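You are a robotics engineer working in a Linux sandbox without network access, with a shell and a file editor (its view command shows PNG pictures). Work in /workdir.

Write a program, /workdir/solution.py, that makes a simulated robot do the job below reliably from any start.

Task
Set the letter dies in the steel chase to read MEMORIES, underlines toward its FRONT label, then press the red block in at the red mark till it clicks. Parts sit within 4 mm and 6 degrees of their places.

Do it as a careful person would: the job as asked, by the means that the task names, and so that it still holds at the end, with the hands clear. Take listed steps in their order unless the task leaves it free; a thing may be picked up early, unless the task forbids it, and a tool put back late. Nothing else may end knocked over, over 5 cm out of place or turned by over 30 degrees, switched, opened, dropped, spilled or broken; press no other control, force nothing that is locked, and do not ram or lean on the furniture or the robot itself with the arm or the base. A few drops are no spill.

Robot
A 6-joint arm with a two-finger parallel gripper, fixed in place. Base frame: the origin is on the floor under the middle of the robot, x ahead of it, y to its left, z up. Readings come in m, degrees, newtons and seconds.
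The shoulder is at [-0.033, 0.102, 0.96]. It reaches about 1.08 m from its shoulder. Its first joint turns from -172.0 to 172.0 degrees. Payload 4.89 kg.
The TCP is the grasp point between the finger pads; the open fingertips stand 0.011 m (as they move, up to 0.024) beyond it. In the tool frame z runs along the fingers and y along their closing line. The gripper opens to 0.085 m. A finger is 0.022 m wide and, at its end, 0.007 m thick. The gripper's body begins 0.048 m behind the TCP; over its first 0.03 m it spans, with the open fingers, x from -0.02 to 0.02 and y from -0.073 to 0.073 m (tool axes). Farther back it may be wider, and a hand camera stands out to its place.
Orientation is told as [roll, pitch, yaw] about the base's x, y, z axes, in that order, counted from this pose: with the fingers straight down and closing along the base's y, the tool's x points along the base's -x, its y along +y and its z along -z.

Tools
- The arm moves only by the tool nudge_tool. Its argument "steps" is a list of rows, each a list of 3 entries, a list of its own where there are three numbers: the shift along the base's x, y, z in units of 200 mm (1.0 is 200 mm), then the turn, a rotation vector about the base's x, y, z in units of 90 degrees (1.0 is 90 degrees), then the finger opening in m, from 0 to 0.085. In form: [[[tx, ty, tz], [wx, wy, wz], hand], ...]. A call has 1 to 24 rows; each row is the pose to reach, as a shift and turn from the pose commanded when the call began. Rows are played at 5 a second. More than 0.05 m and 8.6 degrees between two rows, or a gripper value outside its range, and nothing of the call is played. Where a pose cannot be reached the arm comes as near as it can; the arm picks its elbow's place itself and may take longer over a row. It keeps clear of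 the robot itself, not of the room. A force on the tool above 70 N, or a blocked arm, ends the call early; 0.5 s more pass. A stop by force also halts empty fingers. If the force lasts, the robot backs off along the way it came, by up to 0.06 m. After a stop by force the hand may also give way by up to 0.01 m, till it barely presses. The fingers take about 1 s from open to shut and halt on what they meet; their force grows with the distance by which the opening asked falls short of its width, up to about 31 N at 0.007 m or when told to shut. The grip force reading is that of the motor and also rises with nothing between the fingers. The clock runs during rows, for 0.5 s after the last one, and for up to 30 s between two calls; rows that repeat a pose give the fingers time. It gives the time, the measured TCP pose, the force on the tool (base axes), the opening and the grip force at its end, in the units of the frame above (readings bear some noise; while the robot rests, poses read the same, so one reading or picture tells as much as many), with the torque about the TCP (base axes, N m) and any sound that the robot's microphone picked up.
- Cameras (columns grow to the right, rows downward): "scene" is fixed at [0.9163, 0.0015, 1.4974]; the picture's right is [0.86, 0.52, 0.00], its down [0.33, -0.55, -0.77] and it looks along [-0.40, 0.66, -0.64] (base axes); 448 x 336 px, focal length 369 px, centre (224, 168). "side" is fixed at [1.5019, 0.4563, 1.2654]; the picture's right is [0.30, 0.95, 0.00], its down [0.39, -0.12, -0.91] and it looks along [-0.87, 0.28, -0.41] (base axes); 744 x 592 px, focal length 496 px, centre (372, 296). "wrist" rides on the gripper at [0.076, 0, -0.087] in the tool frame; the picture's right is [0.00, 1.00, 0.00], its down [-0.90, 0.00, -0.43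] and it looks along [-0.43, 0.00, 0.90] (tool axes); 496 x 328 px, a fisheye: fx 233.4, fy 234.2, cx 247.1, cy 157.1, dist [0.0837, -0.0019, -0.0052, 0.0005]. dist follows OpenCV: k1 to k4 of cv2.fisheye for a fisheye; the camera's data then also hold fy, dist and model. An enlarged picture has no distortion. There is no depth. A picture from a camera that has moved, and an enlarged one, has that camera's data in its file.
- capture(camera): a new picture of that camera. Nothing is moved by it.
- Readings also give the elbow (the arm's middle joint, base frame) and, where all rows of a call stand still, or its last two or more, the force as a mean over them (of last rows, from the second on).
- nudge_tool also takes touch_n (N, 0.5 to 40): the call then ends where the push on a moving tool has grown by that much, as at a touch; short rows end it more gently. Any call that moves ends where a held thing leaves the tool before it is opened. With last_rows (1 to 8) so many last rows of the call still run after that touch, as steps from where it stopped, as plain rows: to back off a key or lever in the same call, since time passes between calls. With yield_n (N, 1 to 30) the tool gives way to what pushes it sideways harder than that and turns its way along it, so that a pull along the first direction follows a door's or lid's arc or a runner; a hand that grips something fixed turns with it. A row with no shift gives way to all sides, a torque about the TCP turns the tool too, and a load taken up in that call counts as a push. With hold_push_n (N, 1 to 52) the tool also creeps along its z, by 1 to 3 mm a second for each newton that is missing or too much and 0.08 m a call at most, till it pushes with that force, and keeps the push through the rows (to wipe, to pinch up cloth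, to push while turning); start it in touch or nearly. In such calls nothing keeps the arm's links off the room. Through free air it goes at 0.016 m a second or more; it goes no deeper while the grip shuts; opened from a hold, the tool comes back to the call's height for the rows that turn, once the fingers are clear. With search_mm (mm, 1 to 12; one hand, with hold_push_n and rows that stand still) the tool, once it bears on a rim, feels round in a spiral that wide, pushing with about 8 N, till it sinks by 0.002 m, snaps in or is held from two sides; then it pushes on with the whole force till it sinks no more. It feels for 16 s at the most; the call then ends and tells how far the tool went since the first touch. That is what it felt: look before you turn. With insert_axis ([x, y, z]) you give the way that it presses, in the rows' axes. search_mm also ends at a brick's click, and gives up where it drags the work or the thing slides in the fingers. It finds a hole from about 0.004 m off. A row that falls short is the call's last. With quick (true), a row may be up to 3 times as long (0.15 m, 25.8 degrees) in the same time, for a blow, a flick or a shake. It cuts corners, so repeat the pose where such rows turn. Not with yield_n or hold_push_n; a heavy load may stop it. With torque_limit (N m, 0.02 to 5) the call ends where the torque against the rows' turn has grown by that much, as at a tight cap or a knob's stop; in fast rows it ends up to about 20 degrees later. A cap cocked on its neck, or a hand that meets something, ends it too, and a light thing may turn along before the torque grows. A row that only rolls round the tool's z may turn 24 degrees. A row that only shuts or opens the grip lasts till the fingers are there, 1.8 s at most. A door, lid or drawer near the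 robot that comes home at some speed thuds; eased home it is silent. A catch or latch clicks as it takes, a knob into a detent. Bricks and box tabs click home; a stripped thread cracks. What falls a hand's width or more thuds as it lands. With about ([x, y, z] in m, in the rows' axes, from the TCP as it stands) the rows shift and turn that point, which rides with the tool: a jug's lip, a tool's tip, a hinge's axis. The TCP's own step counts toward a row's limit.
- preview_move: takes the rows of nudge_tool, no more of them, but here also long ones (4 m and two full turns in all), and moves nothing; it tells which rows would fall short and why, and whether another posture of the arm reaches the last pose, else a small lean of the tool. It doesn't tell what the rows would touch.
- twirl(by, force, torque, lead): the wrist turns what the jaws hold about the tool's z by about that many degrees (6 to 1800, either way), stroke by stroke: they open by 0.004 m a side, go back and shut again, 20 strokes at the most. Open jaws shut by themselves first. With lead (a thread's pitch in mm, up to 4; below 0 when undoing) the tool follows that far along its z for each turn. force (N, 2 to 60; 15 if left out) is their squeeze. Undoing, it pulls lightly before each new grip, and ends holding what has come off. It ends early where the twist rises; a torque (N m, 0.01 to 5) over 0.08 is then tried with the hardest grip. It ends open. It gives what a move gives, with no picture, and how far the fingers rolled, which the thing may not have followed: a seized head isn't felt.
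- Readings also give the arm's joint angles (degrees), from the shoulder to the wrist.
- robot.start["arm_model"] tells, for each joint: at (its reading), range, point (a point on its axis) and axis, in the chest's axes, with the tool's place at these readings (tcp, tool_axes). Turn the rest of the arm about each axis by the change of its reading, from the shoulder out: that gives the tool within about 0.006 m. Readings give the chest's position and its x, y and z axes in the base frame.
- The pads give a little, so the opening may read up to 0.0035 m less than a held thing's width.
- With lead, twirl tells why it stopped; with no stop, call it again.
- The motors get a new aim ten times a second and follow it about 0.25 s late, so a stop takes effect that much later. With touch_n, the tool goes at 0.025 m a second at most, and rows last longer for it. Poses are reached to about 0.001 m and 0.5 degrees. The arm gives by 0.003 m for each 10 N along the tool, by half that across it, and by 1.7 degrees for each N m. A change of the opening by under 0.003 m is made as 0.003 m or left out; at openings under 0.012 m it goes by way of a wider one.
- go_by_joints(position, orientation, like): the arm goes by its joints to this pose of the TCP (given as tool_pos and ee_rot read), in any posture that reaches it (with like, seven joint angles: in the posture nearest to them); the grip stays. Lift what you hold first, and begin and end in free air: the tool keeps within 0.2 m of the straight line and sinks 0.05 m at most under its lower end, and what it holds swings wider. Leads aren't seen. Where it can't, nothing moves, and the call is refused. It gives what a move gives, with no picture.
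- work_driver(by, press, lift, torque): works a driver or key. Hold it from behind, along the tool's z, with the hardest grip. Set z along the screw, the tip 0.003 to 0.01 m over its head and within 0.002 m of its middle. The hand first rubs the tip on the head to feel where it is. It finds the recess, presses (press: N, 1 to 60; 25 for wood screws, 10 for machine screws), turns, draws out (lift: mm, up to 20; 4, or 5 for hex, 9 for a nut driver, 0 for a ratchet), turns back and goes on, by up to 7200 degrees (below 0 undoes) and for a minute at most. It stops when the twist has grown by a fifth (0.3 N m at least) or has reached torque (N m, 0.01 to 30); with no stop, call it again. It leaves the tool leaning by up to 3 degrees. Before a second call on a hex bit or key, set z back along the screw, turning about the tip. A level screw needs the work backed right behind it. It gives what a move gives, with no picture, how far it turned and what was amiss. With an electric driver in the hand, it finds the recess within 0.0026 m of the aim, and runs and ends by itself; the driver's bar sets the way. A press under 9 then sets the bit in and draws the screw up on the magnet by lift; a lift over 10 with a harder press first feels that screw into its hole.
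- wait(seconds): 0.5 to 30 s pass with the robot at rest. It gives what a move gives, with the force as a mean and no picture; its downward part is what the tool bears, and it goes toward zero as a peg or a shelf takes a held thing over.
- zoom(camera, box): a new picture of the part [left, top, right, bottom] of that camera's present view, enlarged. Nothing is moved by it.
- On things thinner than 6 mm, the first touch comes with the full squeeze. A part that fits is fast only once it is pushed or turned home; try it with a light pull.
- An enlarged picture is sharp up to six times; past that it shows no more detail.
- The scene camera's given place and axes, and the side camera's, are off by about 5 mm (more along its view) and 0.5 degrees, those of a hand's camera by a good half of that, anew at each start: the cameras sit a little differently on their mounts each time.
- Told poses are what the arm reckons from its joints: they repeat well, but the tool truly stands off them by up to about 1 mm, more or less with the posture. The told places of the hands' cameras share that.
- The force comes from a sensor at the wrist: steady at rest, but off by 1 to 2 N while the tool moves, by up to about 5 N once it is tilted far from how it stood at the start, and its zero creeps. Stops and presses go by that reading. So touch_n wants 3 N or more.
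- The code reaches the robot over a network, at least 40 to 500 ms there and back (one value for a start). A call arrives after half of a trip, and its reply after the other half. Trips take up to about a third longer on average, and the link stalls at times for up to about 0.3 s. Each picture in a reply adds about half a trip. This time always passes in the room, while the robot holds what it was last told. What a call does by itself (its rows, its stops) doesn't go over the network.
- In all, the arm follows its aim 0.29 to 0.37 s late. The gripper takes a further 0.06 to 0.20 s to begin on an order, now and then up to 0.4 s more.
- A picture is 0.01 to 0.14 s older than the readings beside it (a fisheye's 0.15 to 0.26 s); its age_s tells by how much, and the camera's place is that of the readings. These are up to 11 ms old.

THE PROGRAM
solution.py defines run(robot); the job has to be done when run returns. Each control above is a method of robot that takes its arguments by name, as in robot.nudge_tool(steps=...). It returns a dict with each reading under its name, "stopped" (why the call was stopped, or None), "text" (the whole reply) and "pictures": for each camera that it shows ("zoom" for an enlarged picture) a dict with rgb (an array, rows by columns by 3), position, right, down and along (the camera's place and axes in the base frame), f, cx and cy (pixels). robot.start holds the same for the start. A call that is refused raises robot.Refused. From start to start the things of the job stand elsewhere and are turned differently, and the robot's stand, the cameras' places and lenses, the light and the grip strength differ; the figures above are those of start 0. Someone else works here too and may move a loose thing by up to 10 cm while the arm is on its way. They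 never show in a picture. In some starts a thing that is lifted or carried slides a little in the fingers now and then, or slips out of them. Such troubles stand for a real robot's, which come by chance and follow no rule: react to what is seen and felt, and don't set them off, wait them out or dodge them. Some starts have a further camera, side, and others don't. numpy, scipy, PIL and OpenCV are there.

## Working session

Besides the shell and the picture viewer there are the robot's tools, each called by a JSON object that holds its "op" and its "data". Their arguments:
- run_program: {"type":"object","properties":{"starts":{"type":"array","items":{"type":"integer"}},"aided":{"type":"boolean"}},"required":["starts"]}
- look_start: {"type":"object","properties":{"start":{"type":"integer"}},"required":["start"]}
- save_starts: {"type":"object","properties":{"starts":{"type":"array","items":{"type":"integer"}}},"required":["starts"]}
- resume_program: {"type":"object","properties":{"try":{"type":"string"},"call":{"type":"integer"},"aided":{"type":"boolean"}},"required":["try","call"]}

Start 0 reads:
time: 0.0
tool_pos: [0.3341, 0.4328, 1.0706]
ee_rot: [0.0, 0.0, 0.1]
wrist_force: [0.0, 0.0, 0.0]
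wrist_torque: [0.0, 0.0, 0.0]
width: 0.0851
gripper_force: 0.0
joint angles: [42.5, 1.2, 0.0, 99.4, 100.6, 90.0, 42.4]
elbow: [0.062, 0.0108, 1.385]
chest position: [-0.0001, -0.0, 0.9598]
chest axes: [[1.0, 0.0004, 0.0], [-0.0004, 1.0, 0.0], [0.0, 0.0, 1.0]]
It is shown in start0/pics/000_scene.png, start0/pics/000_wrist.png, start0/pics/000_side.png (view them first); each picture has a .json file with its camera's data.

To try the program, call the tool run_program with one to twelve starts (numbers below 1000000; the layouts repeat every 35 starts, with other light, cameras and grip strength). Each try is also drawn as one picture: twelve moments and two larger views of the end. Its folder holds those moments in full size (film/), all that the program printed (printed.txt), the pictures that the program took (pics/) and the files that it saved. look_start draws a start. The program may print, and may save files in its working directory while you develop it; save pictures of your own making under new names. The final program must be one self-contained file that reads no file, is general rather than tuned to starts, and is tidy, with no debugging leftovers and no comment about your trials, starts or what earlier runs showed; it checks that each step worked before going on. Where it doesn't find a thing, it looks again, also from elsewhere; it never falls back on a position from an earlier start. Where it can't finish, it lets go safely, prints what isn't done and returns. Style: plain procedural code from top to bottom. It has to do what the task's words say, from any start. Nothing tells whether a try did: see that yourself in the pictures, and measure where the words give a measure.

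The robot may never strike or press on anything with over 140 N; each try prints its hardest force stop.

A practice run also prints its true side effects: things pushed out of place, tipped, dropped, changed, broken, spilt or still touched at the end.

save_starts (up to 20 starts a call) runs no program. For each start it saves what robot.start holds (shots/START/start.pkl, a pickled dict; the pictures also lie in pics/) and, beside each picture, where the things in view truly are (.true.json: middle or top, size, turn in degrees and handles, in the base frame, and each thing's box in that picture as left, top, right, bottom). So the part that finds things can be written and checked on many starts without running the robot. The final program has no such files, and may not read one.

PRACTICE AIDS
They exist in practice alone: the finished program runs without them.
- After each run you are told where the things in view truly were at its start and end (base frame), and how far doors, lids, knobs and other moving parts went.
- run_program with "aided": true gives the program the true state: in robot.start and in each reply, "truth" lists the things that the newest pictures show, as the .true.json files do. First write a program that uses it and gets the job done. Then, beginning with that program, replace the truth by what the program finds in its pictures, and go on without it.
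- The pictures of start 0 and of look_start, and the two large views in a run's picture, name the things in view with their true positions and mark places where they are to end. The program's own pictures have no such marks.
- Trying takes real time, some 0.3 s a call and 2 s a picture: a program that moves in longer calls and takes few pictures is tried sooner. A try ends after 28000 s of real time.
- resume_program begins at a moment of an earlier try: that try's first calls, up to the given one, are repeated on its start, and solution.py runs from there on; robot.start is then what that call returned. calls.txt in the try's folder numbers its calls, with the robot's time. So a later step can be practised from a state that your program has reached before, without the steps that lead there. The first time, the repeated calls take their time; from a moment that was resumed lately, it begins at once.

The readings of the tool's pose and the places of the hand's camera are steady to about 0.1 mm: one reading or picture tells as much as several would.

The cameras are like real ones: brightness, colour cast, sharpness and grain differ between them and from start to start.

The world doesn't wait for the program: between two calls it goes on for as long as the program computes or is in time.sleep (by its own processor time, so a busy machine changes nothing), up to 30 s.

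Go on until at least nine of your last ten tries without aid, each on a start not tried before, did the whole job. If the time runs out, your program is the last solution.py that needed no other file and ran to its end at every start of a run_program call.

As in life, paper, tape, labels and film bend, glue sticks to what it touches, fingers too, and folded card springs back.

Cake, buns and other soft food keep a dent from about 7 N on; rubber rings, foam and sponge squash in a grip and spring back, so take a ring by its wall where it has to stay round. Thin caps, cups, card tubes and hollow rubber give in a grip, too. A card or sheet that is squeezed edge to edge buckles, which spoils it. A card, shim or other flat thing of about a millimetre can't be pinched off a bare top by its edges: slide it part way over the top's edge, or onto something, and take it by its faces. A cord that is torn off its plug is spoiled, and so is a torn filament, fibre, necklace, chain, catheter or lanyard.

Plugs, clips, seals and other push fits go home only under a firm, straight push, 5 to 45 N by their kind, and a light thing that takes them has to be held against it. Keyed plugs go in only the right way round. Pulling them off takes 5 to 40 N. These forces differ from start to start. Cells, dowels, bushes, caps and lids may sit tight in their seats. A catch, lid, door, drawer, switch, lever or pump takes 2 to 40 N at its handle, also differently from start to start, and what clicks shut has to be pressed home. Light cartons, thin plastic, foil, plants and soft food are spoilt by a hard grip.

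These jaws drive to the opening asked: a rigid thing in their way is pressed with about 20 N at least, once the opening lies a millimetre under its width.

```bash
cd /workdir; ls -laR . | head -50; cat start0/pics/*.json; nproc; free -g; python3 -c "import cv2, scipy, sys; print(cv2.__version__, scipy.__version__, sys.version)"
```

```text
.:
total 16
drwxr-xr-x  4 agent agent 4096 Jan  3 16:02 .
drwxr-xr-x 22 root  root  4096 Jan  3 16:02 ..
drwxr-xr-x  2 agent agent 4096 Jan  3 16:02 pics
drwxr-xr-x  3 agent agent 4096 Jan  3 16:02 start0

./pics:
total 8
drwxr-xr-x 2 agent agent 4096 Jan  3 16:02 .
drwxr-xr-x 4 agent agent 4096 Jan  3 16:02 ..

./start0:
total 12
drwxr-xr-x 3 agent agent 4096 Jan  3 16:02 .
drwxr-xr-x 4 agent agent 4096 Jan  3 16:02 ..
drwxr-xr-x 2 agent agent 4096 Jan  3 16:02 pics

./start0/pics:
total 1260
drwxr-xr-x 2 agent agent   4096 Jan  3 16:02 .
drwxr-xr-x 3 agent agent   4096 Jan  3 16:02 ..
-rw-r--r-- 1 agent agent    196 Jan  1  1970 000_scene.json
-rw-r--r-- 1 agent agent 285017 Jan  1  1970 000_scene.png
-rw-r--r-- 1 agent agent    196 Jan  1  1970 000_side.json
-rw-r--r-- 1 agent agent 709097 Jan  1  1970 000_side.png
-rw-r--r-- 1 agent agent    270 Jan  1  1970 000_wrist.json
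-rw-r--r-- 1 agent agent 267261 Jan  1  1970 000_wrist.png
{"position": [0.9163, 0.0015, 1.4974], "right": [0.8562, 0.5166, 0.0], "down": [0.3327, -0.5514, -0.7651], "along": [-0.3952, 0.6551, -0.644], "f": 369.4, "cx": 224.0, "cy": 168.0, "age_s": 0.015}{"position": [1.5019, 0.4563, 1.2654], "right": [0.3029, 0.953, 0.0], "down": [0.3864, -0.1228, -0.9141], "along": [-0.8711, 0.2769, -0.4055], "f": 495.8, "cx": 372.0, "cy": 296.0, "age_s": 0.043}{"position": [0.2585, 0.433, 1.1546], "right": [-0.0021, 1.0, -0.0013], "down": [0.903, 0.0024, 0.4296], "along": [0.4296, -0.0002, -0.903], "f": 233.4, "cx": 247.1, "cy": 157.1, "fy": 234.2, "dist": [0.0837, -0.0019, -0.0052, 0.0005], "model": "fisheye", "age_s": 0.18}2
               total        used        free      shared  buff/cache   available
Mem:               3           0           3           0           0           3
Swap:              0           0           0
4.12.0 1.16.1 3.13.15 (main, Aug  5 2026, 12:25:43) [GCC 15.3.0]
```

View /workdir/start0/pics/000_scene.png

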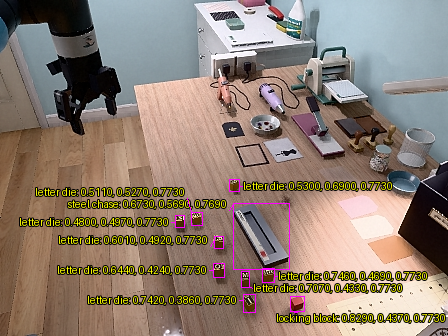

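View /workdir/start0/pics/000_wrist.png

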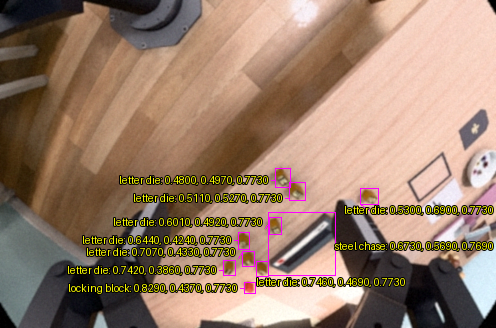

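View /workdir/start0/pics/000_side.png

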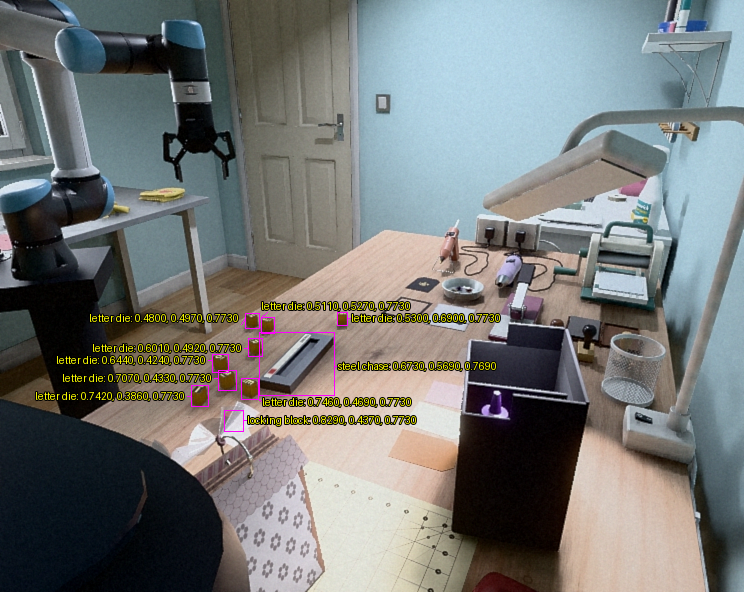

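{"op": "save_starts", "data": {"starts": [0,1,2,3,4,5,6,7,8,9,10,11,12,13,14,15,16,17,18,19]}}

```text
shots/0: start.pkl, pics/000_scene.true.json, pics/000_wrist.true.json, pics/000_side.true.json
shots/1: start.pkl, pics/000_scene.true.json, pics/000_wrist.true.json, pics/000_side.true.json
shots/2: start.pkl, pics/000_scene.true.json, pics/000_wrist.true.json, pics/000_side.true.json
shots/3: start.pkl, pics/000_scene.true.json, pics/000_wrist.true.json, pics/000_side.true.json
shots/4: start.pkl, pics/000_scene.true.json, pics/000_wrist.true.json, pics/000_side.true.json
shots/5: start.pkl, pics/000_scene.true.json, pics/000_wrist.true.json, pics/000_side.true.json
shots/6: start.pkl, pics/000_scene.true.json, pics/000_wrist.true.json, pics/000_side.true.json
shots/7: start.pkl, pics/000_scene.true.json, pics/000_wrist.true.json, pics/000_side.true.json
shots/8: start.pkl, pics/000_scene.true.json, pics/000_wrist.true.json, pics/000_side.true.json
shots/9: start.pkl, pics/000_scene.true.json, pics/000_wrist.true.json, pics/000_side.true.json
shots/10: start.pkl, pics/000_scene.true.json, pics/000_wrist.true.json, pics/000_side.true.json
shots/11: start.pkl, pics/000_scene.true.json, pics/000_wrist.true.json, pics/000_side.true.json
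shots/12: start.pkl, pics/000_scene.true.json, pics/000_wrist.true.json, pics/000_side.true.json
shots/13: start.pkl, pics/000_scene.true.json, pics/000_wrist.true.json, pics/000_side.true.json
shots/14: start.pkl, pics/000_scene.true.json, pics/000_wrist.true.json, pics/000_side.true.json
shots/15: start.pkl, pics/000_scene.true.json, pics/000_wrist.true.json, pics/000_side.true.json
shots/16: start.pkl, pics/000_scene.true.json, pics/000_wrist.true.json, pics/000_side.true.json
shots/17: start.pkl, pics/000_scene.true.json, pics/000_wrist.true.json, pics/000_side.true.json
shots/18: start.pkl, pics/000_scene.true.json, pics/000_wrist.true.json, pics/000_side.true.json
shots/19: start.pkl, pics/000_scene.true.json, pics/000_wrist.true.json, pics/000_side.true.json
```

{"op": "look_start", "data": {"start": 1}}

```text
time: 0.0
tool_pos: [0.2422, 0.4654, 1.051]
ee_rot: [0.0, 0.0, 0.0]
wrist_force: [0.0, 0.0, 0.0]
wrist_torque: [0.0, 0.0, 0.0]
width: 0.0853
gripper_force: 0.1
joint angles: [53.1, 0.1, 0.0, 103.5, 103.6, 90.0, 53.1]
elbow: [0.0548, 0.005, 1.3849]
chest position: [-0.0001, -0.0, 0.96]
chest axes: [[1.0, 0.0, 0.0], [0.0, 1.0, 0.0], [0.0, 0.0, 1.0]]
pictures: runs/002_start1/pics/000_scene.png, runs/002_start1/pics/000_wrist.png, runs/002_start1/pics/000_side.png
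```

{"op": "save_starts", "data": {"starts": [20,21,22,23,24,25,26,27,28,29,30,31,32,33,34,35,36,37,38,39]}}

```text
shots/20: start.pkl, pics/000_scene.true.json, pics/000_wrist.true.json, pics/000_side.true.json
shots/21: start.pkl, pics/000_scene.true.json, pics/000_wrist.true.json, pics/000_side.true.json
shots/22: start.pkl, pics/000_scene.true.json, pics/000_wrist.true.json, pics/000_side.true.json
shots/23: start.pkl, pics/000_scene.true.json, pics/000_wrist.true.json, pics/000_side.true.json
shots/24: start.pkl, pics/000_scene.true.json, pics/000_wrist.true.json, pics/000_side.true.json
shots/25: start.pkl, pics/000_scene.true.json, pics/000_wrist.true.json, pics/000_side.true.json
shots/26: start.pkl, pics/000_scene.true.json, pics/000_wrist.true.json, pics/000_side.true.json
shots/27: start.pkl, pics/000_scene.true.json, pics/000_wrist.true.json, pics/000_side.true.json
shots/28: start.pkl, pics/000_scene.true.json, pics/000_wrist.true.json, pics/000_side.true.json
shots/29: start.pkl, pics/000_scene.true.json, pics/000_wrist.true.json, pics/000_side.true.json
shots/30: start.pkl, pics/000_scene.true.json, pics/000_wrist.true.json, pics/000_side.true.json
shots/31: start.pkl, pics/000_scene.true.json, pics/000_wrist.true.json, pics/000_side.true.json
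shots/32: start.pkl, pics/000_scene.true.json, pics/000_wrist.true.json, pics/000_side.true.json
shots/33: start.pkl, pics/000_scene.true.json, pics/000_wrist.true.json, pics/000_side.true.json
shots/34: start.pkl, pics/000_scene.true.json, pics/000_wrist.true.json, pics/000_side.true.json
shots/35: start.pkl, pics/000_scene.true.json, pics/000_wrist.true.json, pics/000_side.true.json
shots/36: start.pkl, pics/000_scene.true.json, pics/000_wrist.true.json, pics/000_side.true.json
shots/37: start.pkl, pics/000_scene.true.json, pics/000_wrist.true.json, pics/000_side.true.json
shots/38: start.pkl, pics/000_scene.true.json, pics/000_wrist.true.json, pics/000_side.true.json
shots/39: start.pkl, pics/000_scene.true.json, pics/000_wrist.true.json, pics/000_side.true.json
```

```bash
cd /workdir; cat shots/0/pics/000_scene.true.json; echo; python3 -c "
import pickle
d=pickle.load(open('shots/0/start.pkl','rb'))
for k,v in d.items():
    if k=='pictures':
        for c,p in v.items(): print(c,{a:(b if a!='rgb' else b.shape) for a,b in p.items()})
    else: print(k,repr(v))
"
```

```text
{"time_s": 0.0, "things": [{"name": "steel chase", "centre": [0.673, 0.569, 0.769], "size": [0.19, 0.062, 0.019], "yaw": -37.0, "tilt": 0, "foot_top_z": [0.76, 0.779], "box": [233, 203, 289, 269]}, {"name": "letter die", "centre": [0.707, 0.433, 0.773], "size": [0.016, 0.022, 0.027], "yaw": 34.0, "tilt": 0, "foot_top_z": [0.76, 0.787], "box": [241, 271, 249, 287]}, {"name": "letter die", "centre": [0.746, 0.469, 0.773], "size": [0.016, 0.022, 0.027], "yaw": -48.0, "tilt": 0, "foot_top_z": [0.76, 0.787], "box": [262, 268, 274, 282]}, {"name": "letter die", "centre": [0.48, 0.497, 0.773], "size": [0.016, 0.022, 0.027], "yaw": -54.0, "tilt": 0, "foot_top_z": [0.76, 0.787], "box": [175, 215, 184, 227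]}, {"name": "letter die", "centre": [0.644, 0.424, 0.773], "size": [0.016, 0.022, 0.027], "yaw": 130.0, "tilt": 0, "foot_top_z": [0.76, 0.787], "box": [213, 263, 224, 277]}, {"name": "letter die", "centre": [0.601, 0.492, 0.773], "size": [0.016, 0.022, 0.027], "yaw": -63.0, "tilt": 0, "foot_top_z": [0.76, 0.787], "box": [214, 236, 223, 248]}, {"name": "letter die", "centre": [0.742, 0.386, 0.773], "size": [0.016, 0.022, 0.027], "yaw": -119.0, "tilt": 0, "foot_top_z": [0.76, 0.787], "box": [243, 294, 255, 312]}, {"name": "letter die", "centre": [0.511, 0.527, 0.773], "size": [0.016, 0.022, 0.027], "yaw": 142.0, "tilt": 0, "foot_top_z": [0.76, 0.787], "box": [191, 212, 202, 225]}, {"name": "letter die", "centre": [0.53, 0.69, 0.773], "size": [0.016, 0.022, 0.027], "yaw": -19.0, "tilt": 0, "foot_top_z": [0.76, 0.787], "box": [229, 179, 239, 191]}, {"name": "locking block", "centre": [0.829, 0.437, 0.773], "size": [0.016, 0.022, 0.026], "yaw": -40.0, "tilt": 0, "foot_top_z": [0.76, 0.786], "box": [290, 296, 304, 311]}]}
stopped None
text 'time: 0.0\ntool_pos: [0.3341, 0.4328, 1.0706]\nee_rot: [0.0, 0.0, 0.1]\nwrist_force: [0.0, 0.0, 0.0]\nwrist_torque: [0.0, 0.0, 0.0]\nwidth: 0.0851\ngripper_force: 0.0\njoint angles: [42.5, 1.2, 0.0, 99.4, 100.6, 90.0, 42.4]\nelbow: [0.062, 0.0108, 1.385]\nchest position: [-0.0001, -0.0, 0.9598]\nchest axes: [[1.0, 0.0004, 0.0], [-0.0004, 1.0, 0.0], [0.0, 0.0, 1.0]]'
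time 0.0
tool_pos [0.3341, 0.4328, 1.0706]
ee_rot [0.0, 0.0, 0.1]
wrist_force [0.0, 0.0, 0.0]
wrist_torque [0.0, 0.0, 0.0]
width 0.0851
gripper_force 0.0
joint angles [42.5, 1.2, 0.0, 99.4, 100.6, 90.0, 42.4]
elbow [0.062, 0.0108, 1.385]
chest position [-0.0001, -0.0, 0.9598]
chest axes [[1.0, 0.0004, 0.0], [-0.0004, 1.0, 0.0], [0.0, 0.0, 1.0]]
scene {'position': array([0.9163, 0.0015, 1.4974]), 'right': array([0.8562, 0.5166, 0.    ]), 'down': array([ 0.3327, -0.5514, -0.7651]), 'along': array([-0.3952,  0.6551, -0.644 ]), 'f': 369.4, 'cx': 224.0, 'cy': 168.0, 'age_s': 0.015, 'rgb': (336, 448, 3)}
wrist {'position': array([0.2585, 0.433 , 1.1546]), 'right': array([-0.0021,  1.    , -0.0013]), 'down': array([0.903 , 0.0024, 0.4296]), 'along': array([ 4.296e-01, -2.000e-04, -9.030e-01]), 'f': 233.4, 'cx': 247.1, 'cy': 157.1, 'fy': 234.2, 'dist': array([ 0.0837, -0.0019, -0.0052,  0.0005]), 'model': 'fisheye', 'age_s': 0.18, 'rgb': (328, 496, 3)}
side {'position': array([1.5019, 0.4563, 1.2654]), 'right': array([0.3029, 0.953 , 0.    ]), 'down': array([ 0.3864, -0.1228, -0.9141]), 'along': array([-0.8711,  0.2769, -0.4055]), 'f': 495.8, 'cx': 372.0, 'cy': 296.0, 'age_s': 0.043, 'rgb': (592, 744, 3)}
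arm_model {'at': [42.47, 1.22, 0.0, 99.39, 100.62, 90.02, 42.37], 'range': [[-170.0, 170.0], [-95.0, 112.0], [0.0, 0.0], [2.0, 164.0], [-66.0, 273.0], [-170.0, 170.0], [-175.0, 175.0]], 'point': [[0.06, 0.0, 0.0], [-0.0332, 0.1018, 0.0], [-0.0332, 0.1018, 0.0], [0.062, 0.0113, 0.4249], [0.3461, 0.2715, 0.3527], [0.2604, 0.3651, 0.3527], [0.3342, 0.4326, 0.2527]], 'axis': [[0.0, 0.0, 1.0], [-0.6753, 0.7376, 0.0], [0.0, 0.0, 0.0], [-0.6753, 0.7376, 0.0], [0.6753, -0.7376, 0.0], [-0.7376, -0.6753, -0.0001], [0.0004, -0.0002, -1.0]], 'slides': [False, False, False, False, False, False, False], 'tcp': [0.3342, 0.4326, 0.1107], 'tool_axes': [[-1.0, -0.0018, -0.0004], [-0.0018, 1.0, -0.0002], [0.0004, -0.0002, -1.0]]}
```

View /workdir/runs/002_start1/pics/000_scene.png

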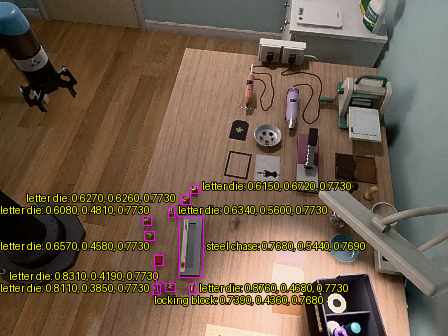

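```bash
cd /workdir; cat > tab.py <<'E'
import json,pickle,glob,numpy as np
for s in range(40):
    d=pickle.load(open(f'shots/{s}/start.pkl','rb'))
    th={}
    for f in sorted(glob.glob(f'shots/{s}/pics/*.true.json')):
        for t in json.load(open(f))['things']:
            th[(t['name'],tuple(t['centre']))]=t
    print('==',s,d['tool_pos'],d['ee_rot'],d['chest position'],list(d['pictures']),[ (p['rgb'].shape[:2],p['f']) for p in d['pictures'].values()], d['pictures']['scene']['position'])
    n=0
    for t in th.values():
        if t['name']=='letter die' and t['tilt']==0 and t['size']==[0.016,0.022,0.027]: n+=1; continue
        print('  ',{k:v for k,v in t.items() if k!='box'})
    print('   dies',n)
E
python3 tab.py
```

```text
== 0 [0.3341, 0.4328, 1.0706] [0.0, 0.0, 0.1] [-0.0001, -0.0, 0.9598] ['scene', 'wrist', 'side'] [((336, 448), 369.4), ((328, 496), 233.4), ((592, 744), 495.8)] [0.9163 0.0015 1.4974]
   {'name': 'steel chase', 'centre': [0.673, 0.569, 0.769], 'size': [0.19, 0.062, 0.019], 'yaw': -37.0, 'tilt': 0, 'foot_top_z': [0.76, 0.779]}
   {'name': 'locking block', 'centre': [0.829, 0.437, 0.773], 'size': [0.016, 0.022, 0.026], 'yaw': -40.0, 'tilt': 0, 'foot_top_z': [0.76, 0.786]}
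   dies 8
== 1 [0.2422, 0.4654, 1.051] [0.0, 0.0, 0.0] [-0.0001, -0.0, 0.96] ['scene', 'wrist', 'side'] [((336, 448), 329.8), ((328, 496), 233.4), ((592, 744), 621.4)] [1.0784 0.4165 1.8071]
   {'name': 'steel chase', 'centre': [0.768, 0.544, 0.769], 'size': [0.19, 0.062, 0.019], 'yaw': -40.0, 'tilt': 0, 'foot_top_z': [0.76, 0.779]}
   {'name': 'locking block', 'centre': [0.739, 0.436, 0.768], 'size': [0.016, 0.022, 0.026], 'yaw': -43.0, 'tilt': 90, 'foot_top_z': [0.76, 0.776]}
   dies 8
== 2 [0.3067, 0.4273, 1.0225] [0.0, 0.0, 0.0] [0.0, 0.0, 0.9599] ['scene', 'wrist', 'side'] [((336, 448), 396.0), ((328, 496), 233.4), ((592, 744), 688.0)] [ 0.4679 -0.2088  1.4889]
   {'name': 'steel chase', 'centre': [0.761, 0.459, 0.769], 'size': [0.19, 0.062, 0.019], 'yaw': -29.0, 'tilt': 0, 'foot_top_z': [0.76, 0.779]}
   {'name': 'locking block', 'centre': [0.823, 0.277, 0.773], 'size': [0.016, 0.022, 0.026], 'yaw': -53.0, 'tilt': 0, 'foot_top_z': [0.76, 0.786]}
   dies 8
== 3 [0.0951, 0.4694, 1.0421] [0.0, 0.0, 0.0] [0.0002, -0.0001, 0.9599] ['scene', 'wrist', 'side'] [((336, 448), 352.4), ((328, 496), 233.4), ((592, 744), 807.8)] [ 0.4826 -0.0807  1.5839]
   {'name': 'steel chase', 'centre': [0.791, 0.5, 0.769], 'size': [0.19, 0.062, 0.019], 'yaw': -29.0, 'tilt': 0, 'foot_top_z': [0.76, 0.779]}
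   {'name': 'locking block', 'centre': [0.791, 0.327, 0.773], 'size': [0.016, 0.022, 0.026], 'yaw': -17.0, 'tilt': 0, 'foot_top_z': [0.76, 0.786]}
   dies 8
== 4 [0.5566, -0.0689, 1.0906] [0.0, -0.1, 0.1] [-0.0001, -0.0, 0.96] ['scene', 'wrist', 'side'] [((336, 448), 402.9), ((328, 496), 233.4), ((592, 744), 728.1)] [ 0.9648 -0.1624  1.7753]
   {'name': 'steel chase', 'centre': [0.766, 0.493, 0.769], 'size': [0.19, 0.062, 0.019], 'yaw': -81.0, 'tilt': 0, 'foot_top_z': [0.76, 0.779]}
   {'name': 'locking block', 'centre': [0.798, 0.299, 0.773], 'size': [0.016, 0.022, 0.026], 'yaw': -46.0, 'tilt': 0, 'foot_top_z': [0.76, 0.786]}
   dies 8
== 5 [0.2055, 0.5182, 1.0706] [0.0, 0.0, 0.0] [-0.0001, 0.0001, 0.9601] ['scene', 'wrist', 'side'] [((336, 448), 425.2), ((328, 496), 233.4), ((592, 744), 754.6)] [ 1.1322 -0.0217  2.0126]
   {'name': 'steel chase', 'centre': [0.67, 0.477, 0.769], 'size': [0.19, 0.062, 0.019], 'yaw': -63.0, 'tilt': 0, 'foot_top_z': [0.76, 0.779]}
   {'name': 'locking block', 'centre': [0.765, 0.263, 0.768], 'size': [0.016, 0.022, 0.026], 'yaw': 156.0, 'tilt': 90, 'foot_top_z': [0.76, 0.776]}
   dies 8
== 6 [0.2631, 0.3426, 1.0291] [0.0, 0.1, 0.0] [-0.0, 0.0, 0.9598] ['scene', 'wrist', 'side'] [((336, 448), 335.2), ((328, 496), 233.4), ((592, 744), 813.3)] [1.0608 0.1545 1.6788]
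   {'name': 'steel chase', 'centre': [0.685, 0.514, 0.769], 'size': [0.19, 0.062, 0.019], 'yaw': -61.0, 'tilt': 0, 'foot_top_z': [0.76, 0.779]}
   {'name': 'locking block', 'centre': [0.649, 0.42, 0.768], 'size': [0.016, 0.022, 0.026], 'yaw': 164.0, 'tilt': 90, 'foot_top_z': [0.76, 0.776]}
   dies 8
== 7 [0.325, 0.5153, 1.0707] [0.0, 0.0, 0.0] [0.0001, 0.0, 0.9598] ['scene', 'wrist', 'side'] [((336, 448), 349.1), ((328, 496), 233.4), ((592, 744), 541.0)] [ 0.4449 -0.1626  1.5566]
   {'name': 'steel chase', 'centre': [0.674, 0.479, 0.769], 'size': [0.19, 0.062, 0.019], 'yaw': -70.0, 'tilt': 0, 'foot_top_z': [0.76, 0.779]}
   {'name': 'locking block', 'centre': [0.729, 0.347, 0.768], 'size': [0.016, 0.022, 0.026], 'yaw': -126.0, 'tilt': 90, 'foot_top_z': [0.76, 0.776]}
   dies 8
== 8 [0.536, 0.163, 1.0392] [0.2, 0.0, 0.1] [0.0001, -0.0002, 0.9601] ['scene', 'wrist', 'side'] [((336, 448), 380.5), ((328, 496), 233.4), ((592, 744), 800.7)] [ 0.7833 -0.0606  1.5511]
   {'name': 'steel chase', 'centre': [0.567, 0.596, 0.769], 'size': [0.19, 0.062, 0.019], 'yaw': -56.0, 'tilt': 0, 'foot_top_z': [0.76, 0.779]}
   {'name': 'locking block', 'centre': [0.587, 0.459, 0.773], 'size': [0.016, 0.022, 0.026], 'yaw': -52.0, 'tilt': 0, 'foot_top_z': [0.76, 0.786]}
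   dies 8
== 9 [0.1758, 0.4059, 1.1008] [0.0, 0.0, 0.1] [0.0002, 0.0001, 0.96] ['scene', 'wrist', 'side'] [((336, 448), 342.8), ((328, 496), 233.4), ((592, 744), 782.1)] [0.9369 0.3679 1.7709]
   {'name': 'steel chase', 'centre': [0.585, 0.626, 0.769], 'size': [0.19, 0.062, 0.019], 'yaw': -25.0, 'tilt': 0, 'foot_top_z': [0.76, 0.779]}
   {'name': 'locking block', 'centre': [0.681, 0.473, 0.773], 'size': [0.016, 0.022, 0.026], 'yaw': -24.0, 'tilt': 0, 'foot_top_z': [0.76, 0.786]}
   dies 8
== 10 [0.5594, -0.0322, 1.1076] [0.0, 0.0, 0.1] [0.0001, 0.0, 0.96] ['scene', 'wrist', 'side'] [((336, 448), 364.4), ((328, 496), 233.4), ((592, 744), 738.3)] [ 1.091  -0.1145  1.6696]
   {'name': 'steel chase', 'centre': [0.671, 0.581, 0.769], 'size': [0.19, 0.062, 0.019], 'yaw': -25.0, 'tilt': 0, 'foot_top_z': [0.76, 0.779]}
   {'name': 'locking block', 'centre': [0.756, 0.474, 0.768], 'size': [0.016, 0.022, 0.026], 'yaw': 136.0, 'tilt': 90, 'foot_top_z': [0.76, 0.776]}
   dies 8
== 11 [0.0932, 0.5136, 1.0971] [0.0, 0.0, 0.0] [0.0, -0.0, 0.96] ['scene', 'wrist', 'side'] [((336, 448), 352.2), ((328, 496), 233.4), ((592, 744), 760.5)] [ 0.9522 -0.0019  1.5251]
   {'name': 'steel chase', 'centre': [0.795, 0.627, 0.769], 'size': [0.19, 0.062, 0.019], 'yaw': -64.0, 'tilt': 0, 'foot_top_z': [0.76, 0.779]}
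   {'name': 'locking block', 'centre': [0.838, 0.439, 0.768], 'size': [0.016, 0.022, 0.026], 'yaw': -132.0, 'tilt': 90, 'foot_top_z': [0.76, 0.776]}
   dies 8
== 12 [0.4692, 0.3519, 1.0073] [0.0, 0.0, 0.0] [-0.0001, 0.0, 0.9603] ['scene', 'wrist', 'side'] [((336, 448), 307.5), ((328, 496), 233.4), ((592, 744), 792.6)] [0.6414 0.0806 1.6706]
   {'name': 'steel chase', 'centre': [0.752, 0.55, 0.769], 'size': [0.19, 0.062, 0.019], 'yaw': -60.0, 'tilt': 0, 'foot_top_z': [0.76, 0.779]}
   {'name': 'locking block', 'centre': [0.752, 0.38, 0.768], 'size': [0.016, 0.022, 0.026], 'yaw': -103.0, 'tilt': 90, 'foot_top_z': [0.76, 0.776]}
   dies 8
== 13 [0.4326, 0.2997, 1.0778] [0.0, 0.0, 0.0] [-0.0001, 0.0, 0.9598] ['scene', 'wrist', 'side'] [((336, 448), 461.6), ((328, 496), 233.4), ((592, 744), 651.3)] [ 1.0035 -0.2384  1.8114]
   {'name': 'steel chase', 'centre': [0.764, 0.566, 0.769], 'size': [0.19, 0.062, 0.019], 'yaw': -27.0, 'tilt': 0, 'foot_top_z': [0.76, 0.779]}
   {'name': 'locking block', 'centre': [0.832, 0.404, 0.768], 'size': [0.016, 0.022, 0.026], 'yaw': -61.0, 'tilt': 90, 'foot_top_z': [0.76, 0.776]}
   dies 8
== 14 [0.5655, 0.1844, 1.0252] [0.0, 0.0, 0.0] [-0.0001, -0.0001, 0.96] ['scene', 'wrist', 'side'] [((336, 448), 382.3), ((328, 496), 233.4), ((592, 744), 696.1)] [1.0363 0.114  1.733 ]
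   {'name': 'steel chase', 'centre': [0.786, 0.649, 0.769], 'size': [0.19, 0.062, 0.019], 'yaw': -48.0, 'tilt': 0, 'foot_top_z': [0.76, 0.779]}
   {'name': 'locking block', 'centre': [0.726, 0.487, 0.768], 'size': [0.016, 0.022, 0.026], 'yaw': 71.0, 'tilt': 90, 'foot_top_z': [0.76, 0.776]}
   dies 8
== 15 [0.4239, 0.4801, 1.092] [0.0, 0.0, 0.1] [-0.0001, -0.0001, 0.96] ['scene', 'wrist', 'side'] [((336, 448), 329.6), ((328, 496), 233.4), ((592, 744), 719.7)] [1.2046 0.2725 1.7738]
   {'name': 'steel chase', 'centre': [0.751, 0.487, 0.769], 'size': [0.19, 0.062, 0.019], 'yaw': -60.0, 'tilt': 0, 'foot_top_z': [0.76, 0.779]}
   {'name': 'locking block', 'centre': [0.878, 0.28, 0.773], 'size': [0.016, 0.022, 0.026], 'yaw': -50.0, 'tilt': 0, 'foot_top_z': [0.76, 0.786]}
   dies 8
== 16 [0.5545, 0.2441, 1.0898] [0.0, 0.0, 0.0] [0.0, -0.0, 0.96] ['scene', 'wrist', 'side'] [((336, 448), 316.9), ((328, 496), 233.4), ((592, 744), 813.3)] [1.2673 0.2227 1.6146]
   {'name': 'steel chase', 'centre': [0.796, 0.457, 0.769], 'size': [0.19, 0.062, 0.019], 'yaw': -70.0, 'tilt': 0, 'foot_top_z': [0.76, 0.779]}
   {'name': 'locking block', 'centre': [0.843, 0.282, 0.773], 'size': [0.016, 0.022, 0.026], 'yaw': -41.0, 'tilt': 0, 'foot_top_z': [0.76, 0.786]}
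   dies 8
== 17 [0.1454, 0.602, 1.0473] [0.0, 0.0, 0.0] [0.0, -0.0, 0.9598] ['scene', 'wrist', 'side'] [((336, 448), 332.7), ((328, 496), 233.4), ((592, 744), 710.8)] [0.9281 0.2679 1.7385]
   {'name': 'steel chase', 'centre': [0.641, 0.555, 0.769], 'size': [0.19, 0.062, 0.019], 'yaw': -40.0, 'tilt': 0, 'foot_top_z': [0.76, 0.779]}
   {'name': 'locking block', 'centre': [0.648, 0.334, 0.768], 'size': [0.016, 0.022, 0.026], 'yaw': -82.0, 'tilt': 90, 'foot_top_z': [0.76, 0.776]}
   dies 8
== 18 [0.5598, 0.0294, 1.0057] [0.2, 0.1, -0.1] [0.0001, -0.0, 0.9602] ['scene', 'wrist', 'side'] [((336, 448), 461.6), ((328, 496), 233.4), ((592, 744), 774.2)] [0.0622 1.792  1.2971]
   {'name': 'steel chase', 'centre': [0.678, 0.473, 0.769], 'size': [0.19, 0.062, 0.019], 'yaw': -47.0, 'tilt': 0, 'foot_top_z': [0.76, 0.779]}
   {'name': 'locking block', 'centre': [0.732, 0.342, 0.768], 'size': [0.016, 0.022, 0.026], 'yaw': 69.0, 'tilt': 90, 'foot_top_z': [0.76, 0.776]}
   dies 8
== 19 [0.4651, 0.3063, 1.0579] [0.0, 0.0, 0.0] [0.0001, 0.0002, 0.96] ['scene', 'wrist', 'side'] [((336, 448), 448.5), ((328, 496), 233.4), ((592, 744), 547.9)] [ 0.7399 -0.2156  1.139 ]
   {'name': 'steel chase', 'centre': [0.803, 0.524, 0.769], 'size': [0.19, 0.062, 0.019], 'yaw': -43.0, 'tilt': 0, 'foot_top_z': [0.76, 0.779]}
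   {'name': 'locking block', 'centre': [0.886, 0.345, 0.768], 'size': [0.016, 0.022, 0.026], 'yaw': 18.0, 'tilt': 90, 'foot_top_z': [0.76, 0.776]}
   dies 8
== 20 [0.4096, 0.2864, 1.0949] [0.0, 0.0, 0.0] [0.0002, 0.0002, 0.9598] ['scene', 'wrist', 'side'] [((336, 448), 461.6), ((328, 496), 233.4), ((592, 744), 813.3)] [ 1.4846 -0.2559  1.6892]
   {'name': 'steel chase', 'centre': [0.741, 0.426, 0.769], 'size': [0.19, 0.062, 0.019], 'yaw': -47.0, 'tilt': 0, 'foot_top_z': [0.76, 0.779]}
   {'name': 'locking block', 'centre': [0.786, 0.298, 0.773], 'size': [0.016, 0.022, 0.026], 'yaw': -8.0, 'tilt': 0, 'foot_top_z': [0.76, 0.786]}
   dies 8
== 21 [0.0913, 0.5409, 1.0242] [0.1, 0.0, 0.0] [-0.0, 0.0, 0.9601] ['scene', 'wrist', 'side'] [((336, 448), 326.0), ((328, 496), 233.4), ((592, 744), 813.3)] [1.1651 0.1665 1.6362]
   {'name': 'steel chase', 'centre': [0.757, 0.557, 0.769], 'size': [0.19, 0.062, 0.019], 'yaw': -84.0, 'tilt': 0, 'foot_top_z': [0.76, 0.779]}
   {'name': 'locking block', 'centre': [0.831, 0.394, 0.773], 'size': [0.016, 0.022, 0.026], 'yaw': -39.0, 'tilt': 0, 'foot_top_z': [0.76, 0.786]}
   dies 8
== 22 [0.1997, 0.5005, 1.0447] [0.0, 0.0, 0.0] [0.0001, 0.0001, 0.9598] ['scene', 'wrist', 'side'] [((336, 448), 461.6), ((328, 496), 233.4), ((592, 744), 560.0)] [ 0.9355 -0.4876  1.4182]
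   {'name': 'steel chase', 'centre': [0.762, 0.508, 0.769], 'size': [0.19, 0.062, 0.019], 'yaw': -69.0, 'tilt': 0, 'foot_top_z': [0.76, 0.779]}
   {'name': 'locking block', 'centre': [0.862, 0.371, 0.768], 'size': [0.016, 0.022, 0.026], 'yaw': -140.0, 'tilt': 90, 'foot_top_z': [0.76, 0.776]}
   dies 8
== 23 [0.1241, 0.5452, 1.0509] [0.1, 0.0, -0.1] [-0.0001, -0.0001, 0.96] ['scene', 'wrist', 'side'] [((336, 448), 411.8), ((328, 496), 233.4), ((592, 744), 605.2)] [1.0782 0.1859 2.0764]
   {'name': 'steel chase', 'centre': [0.712, 0.509, 0.769], 'size': [0.19, 0.062, 0.019], 'yaw': -52.0, 'tilt': 0, 'foot_top_z': [0.76, 0.779]}
   {'name': 'locking block', 'centre': [0.747, 0.333, 0.773], 'size': [0.016, 0.022, 0.026], 'yaw': -31.0, 'tilt': 0, 'foot_top_z': [0.76, 0.786]}
   dies 8
== 24 [0.5234, 0.2, 1.0559] [0.0, 0.0, 0.0] [-0.0, 0.0004, 0.96] ['scene', 'wrist', 'side'] [((336, 448), 390.0), ((328, 496), 233.4), ((592, 744), 813.3)] [ 0.6598 -0.2243  1.3603]
   {'name': 'steel chase', 'centre': [0.764, 0.408, 0.769], 'size': [0.19, 0.062, 0.019], 'yaw': -62.0, 'tilt': 0, 'foot_top_z': [0.76, 0.779]}
   {'name': 'locking block', 'centre': [0.797, 0.244, 0.768], 'size': [0.016, 0.022, 0.026], 'yaw': -84.0, 'tilt': 90, 'foot_top_z': [0.76, 0.776]}
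   dies 8
== 25 [0.5898, 0.0764, 1.039] [0.0, 0.1, 0.0] [0.0002, 0.0001, 0.9599] ['scene', 'wrist', 'side'] [((336, 448), 394.5), ((328, 496), 233.4), ((592, 744), 703.5)] [ 1.0459 -0.0212  1.7104]
   {'name': 'steel chase', 'centre': [0.753, 0.594, 0.769], 'size': [0.19, 0.062, 0.019], 'yaw': -42.0, 'tilt': 0, 'foot_top_z': [0.76, 0.779]}
   {'name': 'locking block', 'centre': [0.842, 0.459, 0.773], 'size': [0.016, 0.022, 0.026], 'yaw': -80.0, 'tilt': 0, 'foot_top_z': [0.76, 0.786]}
   dies 8
== 26 [0.2121, 0.5044, 1.0002] [0.0, 0.0, 0.0] [0.0001, 0.0, 0.9599] ['scene', 'wrist', 'side'] [((336, 448), 461.6), ((328, 496), 233.4), ((592, 744), 756.7)] [ 1.2002 -0.2265  1.8297]
   {'name': 'steel chase', 'centre': [0.67, 0.479, 0.769], 'size': [0.19, 0.062, 0.019], 'yaw': -67.0, 'tilt': 0, 'foot_top_z': [0.76, 0.779]}
   {'name': 'locking block', 'centre': [0.718, 0.252, 0.768], 'size': [0.016, 0.022, 0.026], 'yaw': -46.0, 'tilt': 90, 'foot_top_z': [0.76, 0.776]}
   dies 8
== 27 [0.1422, 0.5529, 1.0877] [-0.1, 0.0, 0.1] [-0.0001, 0.0, 0.9601] ['scene', 'wrist', 'side'] [((336, 448), 436.0), ((328, 496), 233.4), ((592, 744), 553.3)] [1.1957 0.6557 2.0818]
   {'name': 'steel chase', 'centre': [0.568, 0.681, 0.769], 'size': [0.19, 0.062, 0.019], 'yaw': -54.0, 'tilt': 0, 'foot_top_z': [0.76, 0.779]}
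   {'name': 'locking block', 'centre': [0.692, 0.518, 0.768], 'size': [0.016, 0.022, 0.026], 'yaw': 10.0, 'tilt': 90, 'foot_top_z': [0.76, 0.776]}
   dies 8
== 28 [0.1496, 0.4687, 1.0875] [0.0, 0.0, 0.0] [-0.0001, -0.0, 0.9599] ['scene', 'wrist', 'side'] [((336, 448), 405.0), ((328, 496), 233.4), ((592, 744), 600.4)] [ 0.761  -0.088   1.9753]
   {'name': 'steel chase', 'centre': [0.66, 0.572, 0.769], 'size': [0.19, 0.062, 0.019], 'yaw': -32.0, 'tilt': 0, 'foot_top_z': [0.76, 0.779]}
   {'name': 'locking block', 'centre': [0.771, 0.407, 0.773], 'size': [0.016, 0.022, 0.026], 'yaw': -49.0, 'tilt': 0, 'foot_top_z': [0.76, 0.786]}
   dies 8
== 29 [0.4607, 0.3536, 1.0519] [0.0, 0.0, -0.1] [-0.0001, -0.0, 0.9599] ['scene', 'wrist', 'side'] [((336, 448), 307.2), ((328, 496), 233.4), ((592, 744), 676.3)] [1.3623 0.0304 1.193 ]
   {'name': 'steel chase', 'centre': [0.722, 0.469, 0.769], 'size': [0.19, 0.062, 0.019], 'yaw': 146.0, 'tilt': 0, 'foot_top_z': [0.76, 0.779]}
   {'name': 'locking block', 'centre': [0.795, 0.281, 0.768], 'size': [0.016, 0.022, 0.026], 'yaw': 84.0, 'tilt': 90, 'foot_top_z': [0.76, 0.776]}
   dies 8
== 30 [0.2238, 0.4925, 1.0582] [-0.1, 0.0, 0.0] [0.0001, -0.0001, 0.96] ['scene', 'wrist', 'side'] [((336, 448), 352.5), ((328, 496), 233.4), ((592, 744), 761.8)] [1.0624 0.1279 1.7396]
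   {'name': 'steel chase', 'centre': [0.751, 0.503, 0.769], 'size': [0.19, 0.062, 0.019], 'yaw': -57.0, 'tilt': 0, 'foot_top_z': [0.76, 0.779]}
   {'name': 'locking block', 'centre': [0.781, 0.354, 0.773], 'size': [0.016, 0.022, 0.026], 'yaw': -13.0, 'tilt': 0, 'foot_top_z': [0.76, 0.786]}
   dies 8
== 31 [0.6185, 0.0117, 1.043] [0.0, 0.0, 0.0] [0.0001, 0.0, 0.96] ['scene', 'wrist', 'side'] [((336, 448), 310.8), ((328, 496), 233.4), ((592, 744), 813.3)] [ 1.4885 -0.0104  1.2034]
   {'name': 'steel chase', 'centre': [0.761, 0.425, 0.769], 'size': [0.19, 0.062, 0.019], 'yaw': -46.0, 'tilt': 0, 'foot_top_z': [0.76, 0.779]}
   {'name': 'locking block', 'centre': [0.798, 0.228, 0.773], 'size': [0.016, 0.022, 0.026], 'yaw': -25.0, 'tilt': 0, 'foot_top_z': [0.76, 0.786]}
   dies 8
== 32 [0.6377, 0.0652, 1.0366] [0.0, 0.0, 0.0] [0.0001, 0.0001, 0.9599] ['scene', 'wrist', 'side'] [((336, 448), 440.4), ((328, 496), 233.4), ((592, 744), 674.8)] [ 1.0218 -0.2225  1.4017]
   {'name': 'steel chase', 'centre': [0.77, 0.48, 0.769], 'size': [0.19, 0.062, 0.019], 'yaw': -37.0, 'tilt': 0, 'foot_top_z': [0.76, 0.779]}
   {'name': 'locking block', 'centre': [0.906, 0.344, 0.768], 'size': [0.016, 0.022, 0.026], 'yaw': 153.0, 'tilt': 90, 'foot_top_z': [0.76, 0.776]}
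   dies 8
== 33 [0.3137, 0.3958, 1.0283] [0.0, 0.0, 0.1] [0.0, -0.0, 0.96] ['scene', 'wrist', 'side'] [((336, 448), 316.5), ((328, 496), 233.4), ((592, 744), 752.6)] [0.923  0.2782 1.7267]
   {'name': 'steel chase', 'centre': [0.636, 0.668, 0.769], 'size': [0.19, 0.062, 0.019], 'yaw': -25.0, 'tilt': 0, 'foot_top_z': [0.76, 0.779]}
   {'name': 'locking block', 'centre': [0.812, 0.556, 0.773], 'size': [0.016, 0.022, 0.026], 'yaw': -21.0, 'tilt': 0, 'foot_top_z': [0.76, 0.786]}
   dies 8
== 34 [0.1303, 0.5929, 1.075] [0.0, 0.0, 0.0] [0.0002, 0.0001, 0.96] ['scene', 'wrist', 'side'] [((336, 448), 461.6), ((328, 496), 233.4), ((592, 744), 683.4)] [ 0.5776 -0.3676  1.6552]
   {'name': 'steel chase', 'centre': [0.579, 0.618, 0.769], 'size': [0.19, 0.062, 0.019], 'yaw': -31.0, 'tilt': 0, 'foot_top_z': [0.76, 0.779]}
   {'name': 'locking block', 'centre': [0.624, 0.438, 0.768], 'size': [0.016, 0.022, 0.026], 'yaw': -124.0, 'tilt': 90, 'foot_top_z': [0.76, 0.776]}
   dies 8
== 35 [0.4773, 0.2827, 1.0385] [-0.1, 0.0, 0.0] [-0.0002, -0.0, 0.9599] ['scene', 'wrist', 'side'] [((336, 448), 305.2), ((328, 496), 233.4), ((592, 744), 647.8)] [1.2695 0.4492 1.643 ]
   {'name': 'steel chase', 'centre': [0.673, 0.568, 0.769], 'size': [0.19, 0.062, 0.019], 'yaw': -37.0, 'tilt': 0, 'foot_top_z': [0.76, 0.779]}
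   {'name': 'locking block', 'centre': [0.829, 0.437, 0.773], 'size': [0.016, 0.022, 0.026], 'yaw': -40.0, 'tilt': 0, 'foot_top_z': [0.76, 0.786]}
   dies 8
== 36 [0.1157, 0.4479, 1.0651] [0.0, 0.0, 0.0] [0.0001, 0.0002, 0.96] ['scene', 'wrist', 'side'] [((336, 448), 336.8), ((328, 496), 233.4), ((592, 744), 560.9)] [0.9042 0.0771 1.686 ]
   {'name': 'steel chase', 'centre': [0.768, 0.544, 0.769], 'size': [0.19, 0.062, 0.019], 'yaw': -40.0, 'tilt': 0, 'foot_top_z': [0.76, 0.779]}
   {'name': 'locking block', 'centre': [0.739, 0.436, 0.768], 'size': [0.016, 0.022, 0.026], 'yaw': -43.0, 'tilt': 90, 'foot_top_z': [0.76, 0.776]}
   dies 8
== 37 [0.4318, 0.3571, 1.0258] [0.1, -0.1, 0.0] [0.0001, 0.0, 0.96] ['scene', 'wrist', 'side'] [((336, 448), 461.6), ((328, 496), 233.4), ((592, 744), 697.7)] [ 0.62   -0.4283  1.8146]
   {'name': 'steel chase', 'centre': [0.761, 0.459, 0.769], 'size': [0.19, 0.062, 0.019], 'yaw': -29.0, 'tilt': 0, 'foot_top_z': [0.76, 0.779]}
   {'name': 'locking block', 'centre': [0.823, 0.277, 0.773], 'size': [0.016, 0.022, 0.026], 'yaw': -53.0, 'tilt': 0, 'foot_top_z': [0.76, 0.786]}
   dies 8
== 38 [0.4027, 0.4364, 1.0641] [0.0, 0.0, 0.0] [-0.0, -0.0004, 0.9601] ['scene', 'wrist', 'side'] [((336, 448), 326.8), ((328, 496), 233.4), ((592, 744), 813.3)] [1.0139 0.2948 1.7977]
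   {'name': 'steel chase', 'centre': [0.791, 0.5, 0.769], 'size': [0.19, 0.062, 0.019], 'yaw': -29.0, 'tilt': 0, 'foot_top_z': [0.76, 0.779]}
   {'name': 'locking block', 'centre': [0.791, 0.327, 0.773], 'size': [0.016, 0.022, 0.026], 'yaw': -17.0, 'tilt': 0, 'foot_top_z': [0.76, 0.786]}
   dies 8
== 39 [0.3718, 0.5024, 1.0168] [0.0, 0.0, -0.1] [0.0001, -0.0001, 0.9599] ['scene', 'wrist', 'side'] [((336, 448), 461.6), ((328, 496), 233.4), ((592, 744), 813.3)] [ 0.6005 -0.3383  1.8295]
   {'name': 'steel chase', 'centre': [0.766, 0.493, 0.769], 'size': [0.19, 0.062, 0.019], 'yaw': -81.0, 'tilt': 0, 'foot_top_z': [0.76, 0.779]}
   {'name': 'locking block', 'centre': [0.799, 0.299, 0.773], 'size': [0.016, 0.022, 0.026], 'yaw': -46.0, 'tilt': 0, 'foot_top_z': [0.76, 0.786]}
   dies 8
```

```bash
cd /workdir; cat > lib0.py <<'E'
import numpy as np, cv2, pickle
from scipy.spatial.transform import Rotation as Rot
R0=np.diag([-1.,1.,-1.])
def pose(r):
    return np.array(r['tool_pos']), Rot.from_euler('xyz',r['ee_rot'],degrees=True).as_matrix()@R0
def down(yaw): return Rot.from_euler('z',yaw,degrees=True).as_matrix()@R0
class Arm:
    def __init__(s,robot):
        s.r=robot; s.last=robot.start; s.p,s.R=pose(robot.start); s.w=0.085
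    def go(s,p=None,R=None,w=None,step=0.045,ang=8.0,hold=0,**kw):
        p=s.p if p is None else np.array(p,float); R=s.R if R is None else R; w=s.w if w is None else w
        d=p-s.p; rv=Rot.from_matrix(R@s.R.T).as_rotvec(degrees=True)
        n=max(1,int(np.ceil(max(np.linalg.norm(d)/step,np.linalg.norm(rv)/ang))))
        k=0
        while k<n:
            m=min(24-hold,n-k)
            rows=[[list(d*(i+1)/n/0.2),list(rv*(i+1)/n/90),w] for i in range(m)]
            k+=m
            if k==n: rows+= [rows[-1]]*hold
            s.last=s.r.nudge_tool(steps=rows,**kw)
            if s.last['stopped']: 
                print('STOP',s.last['stopped']); s.p,s.R=pose(s.last); s.w=w; return s.last
        s.p,s.R,s.w=p,R,w
        return s.last
def proj(c,P):
    P=np.atleast_2d(P)-c['position']
    x,y,z=P@c['right'],P@c['down'],P@c['along']
    if c.get('model')=='fisheye':
        r=np.hypot(x,y); t=np.arctan2(r,z); k=c['dist']
        td=t*(1+k[0]*t**2+k[1]*t**4+k[2]*t**6+k[3]*t**8)
        return np.c_[c['cx']+c['f']*td*x/np.maximum(r,1e-12), c['cy']+c['fy']*td*y/np.maximum(r,1e-12)]
    return np.c_[c['cx']+c['f']*x/z,c['cy']+c['f']*y/z]
E
cat > body.py <<'E'
def run(robot):
    a=Arm(robot)
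    T=robot.start['truth']
    print(T)
    th=T if isinstance(T,list) else T
    ch=[t for t in th if t['name']=='steel chase'][0]
    bl=[t for t in th if t['name']=='locking block'][0]
    c=np.array(ch['centre']); yaw=ch['yaw']+90
    out=[]
    def shot(P,half):
        r=robot.capture(camera='wrist'); cam=r['pictures']['wrist']; out.append(cam)
        u,v=proj(cam,P)[0]
        r=robot.zoom(camera='wrist',box=[int(u-half*1.5),int(v-half),int(u+half*1.5),int(v+half)])
        print(r['text']); z=r['pictures']['zoom']; out.append(z); print({k:(v if k!='rgb' else v.shape) for k,v in z.items()})
    def view(P,yaw,dist):
        R=down(yaw); al=R@np.array([-0.43,0,0.90]); cam=P-al*dist
        return cam-R@np.array([0.076,0,-0.087]),R
    r=a.go(*view(c,yaw,0.25)); print(r['text'], list(r['pictures']))
    shot(c,70)
    r=a.go(*view(c,yaw,0.17))
    shot(c,95)
    b=np.array(bl['centre'])
    r=a.go(*view(b,yaw,0.17))
    shot(b,35)
    r=a.go(*view(b,yaw-60,0.17))
    shot(b,35)
    pickle.dump(out,open('out.pkl','wb'))
E
cat lib0.py body.py > solution.py
```

```text
(no output)
```

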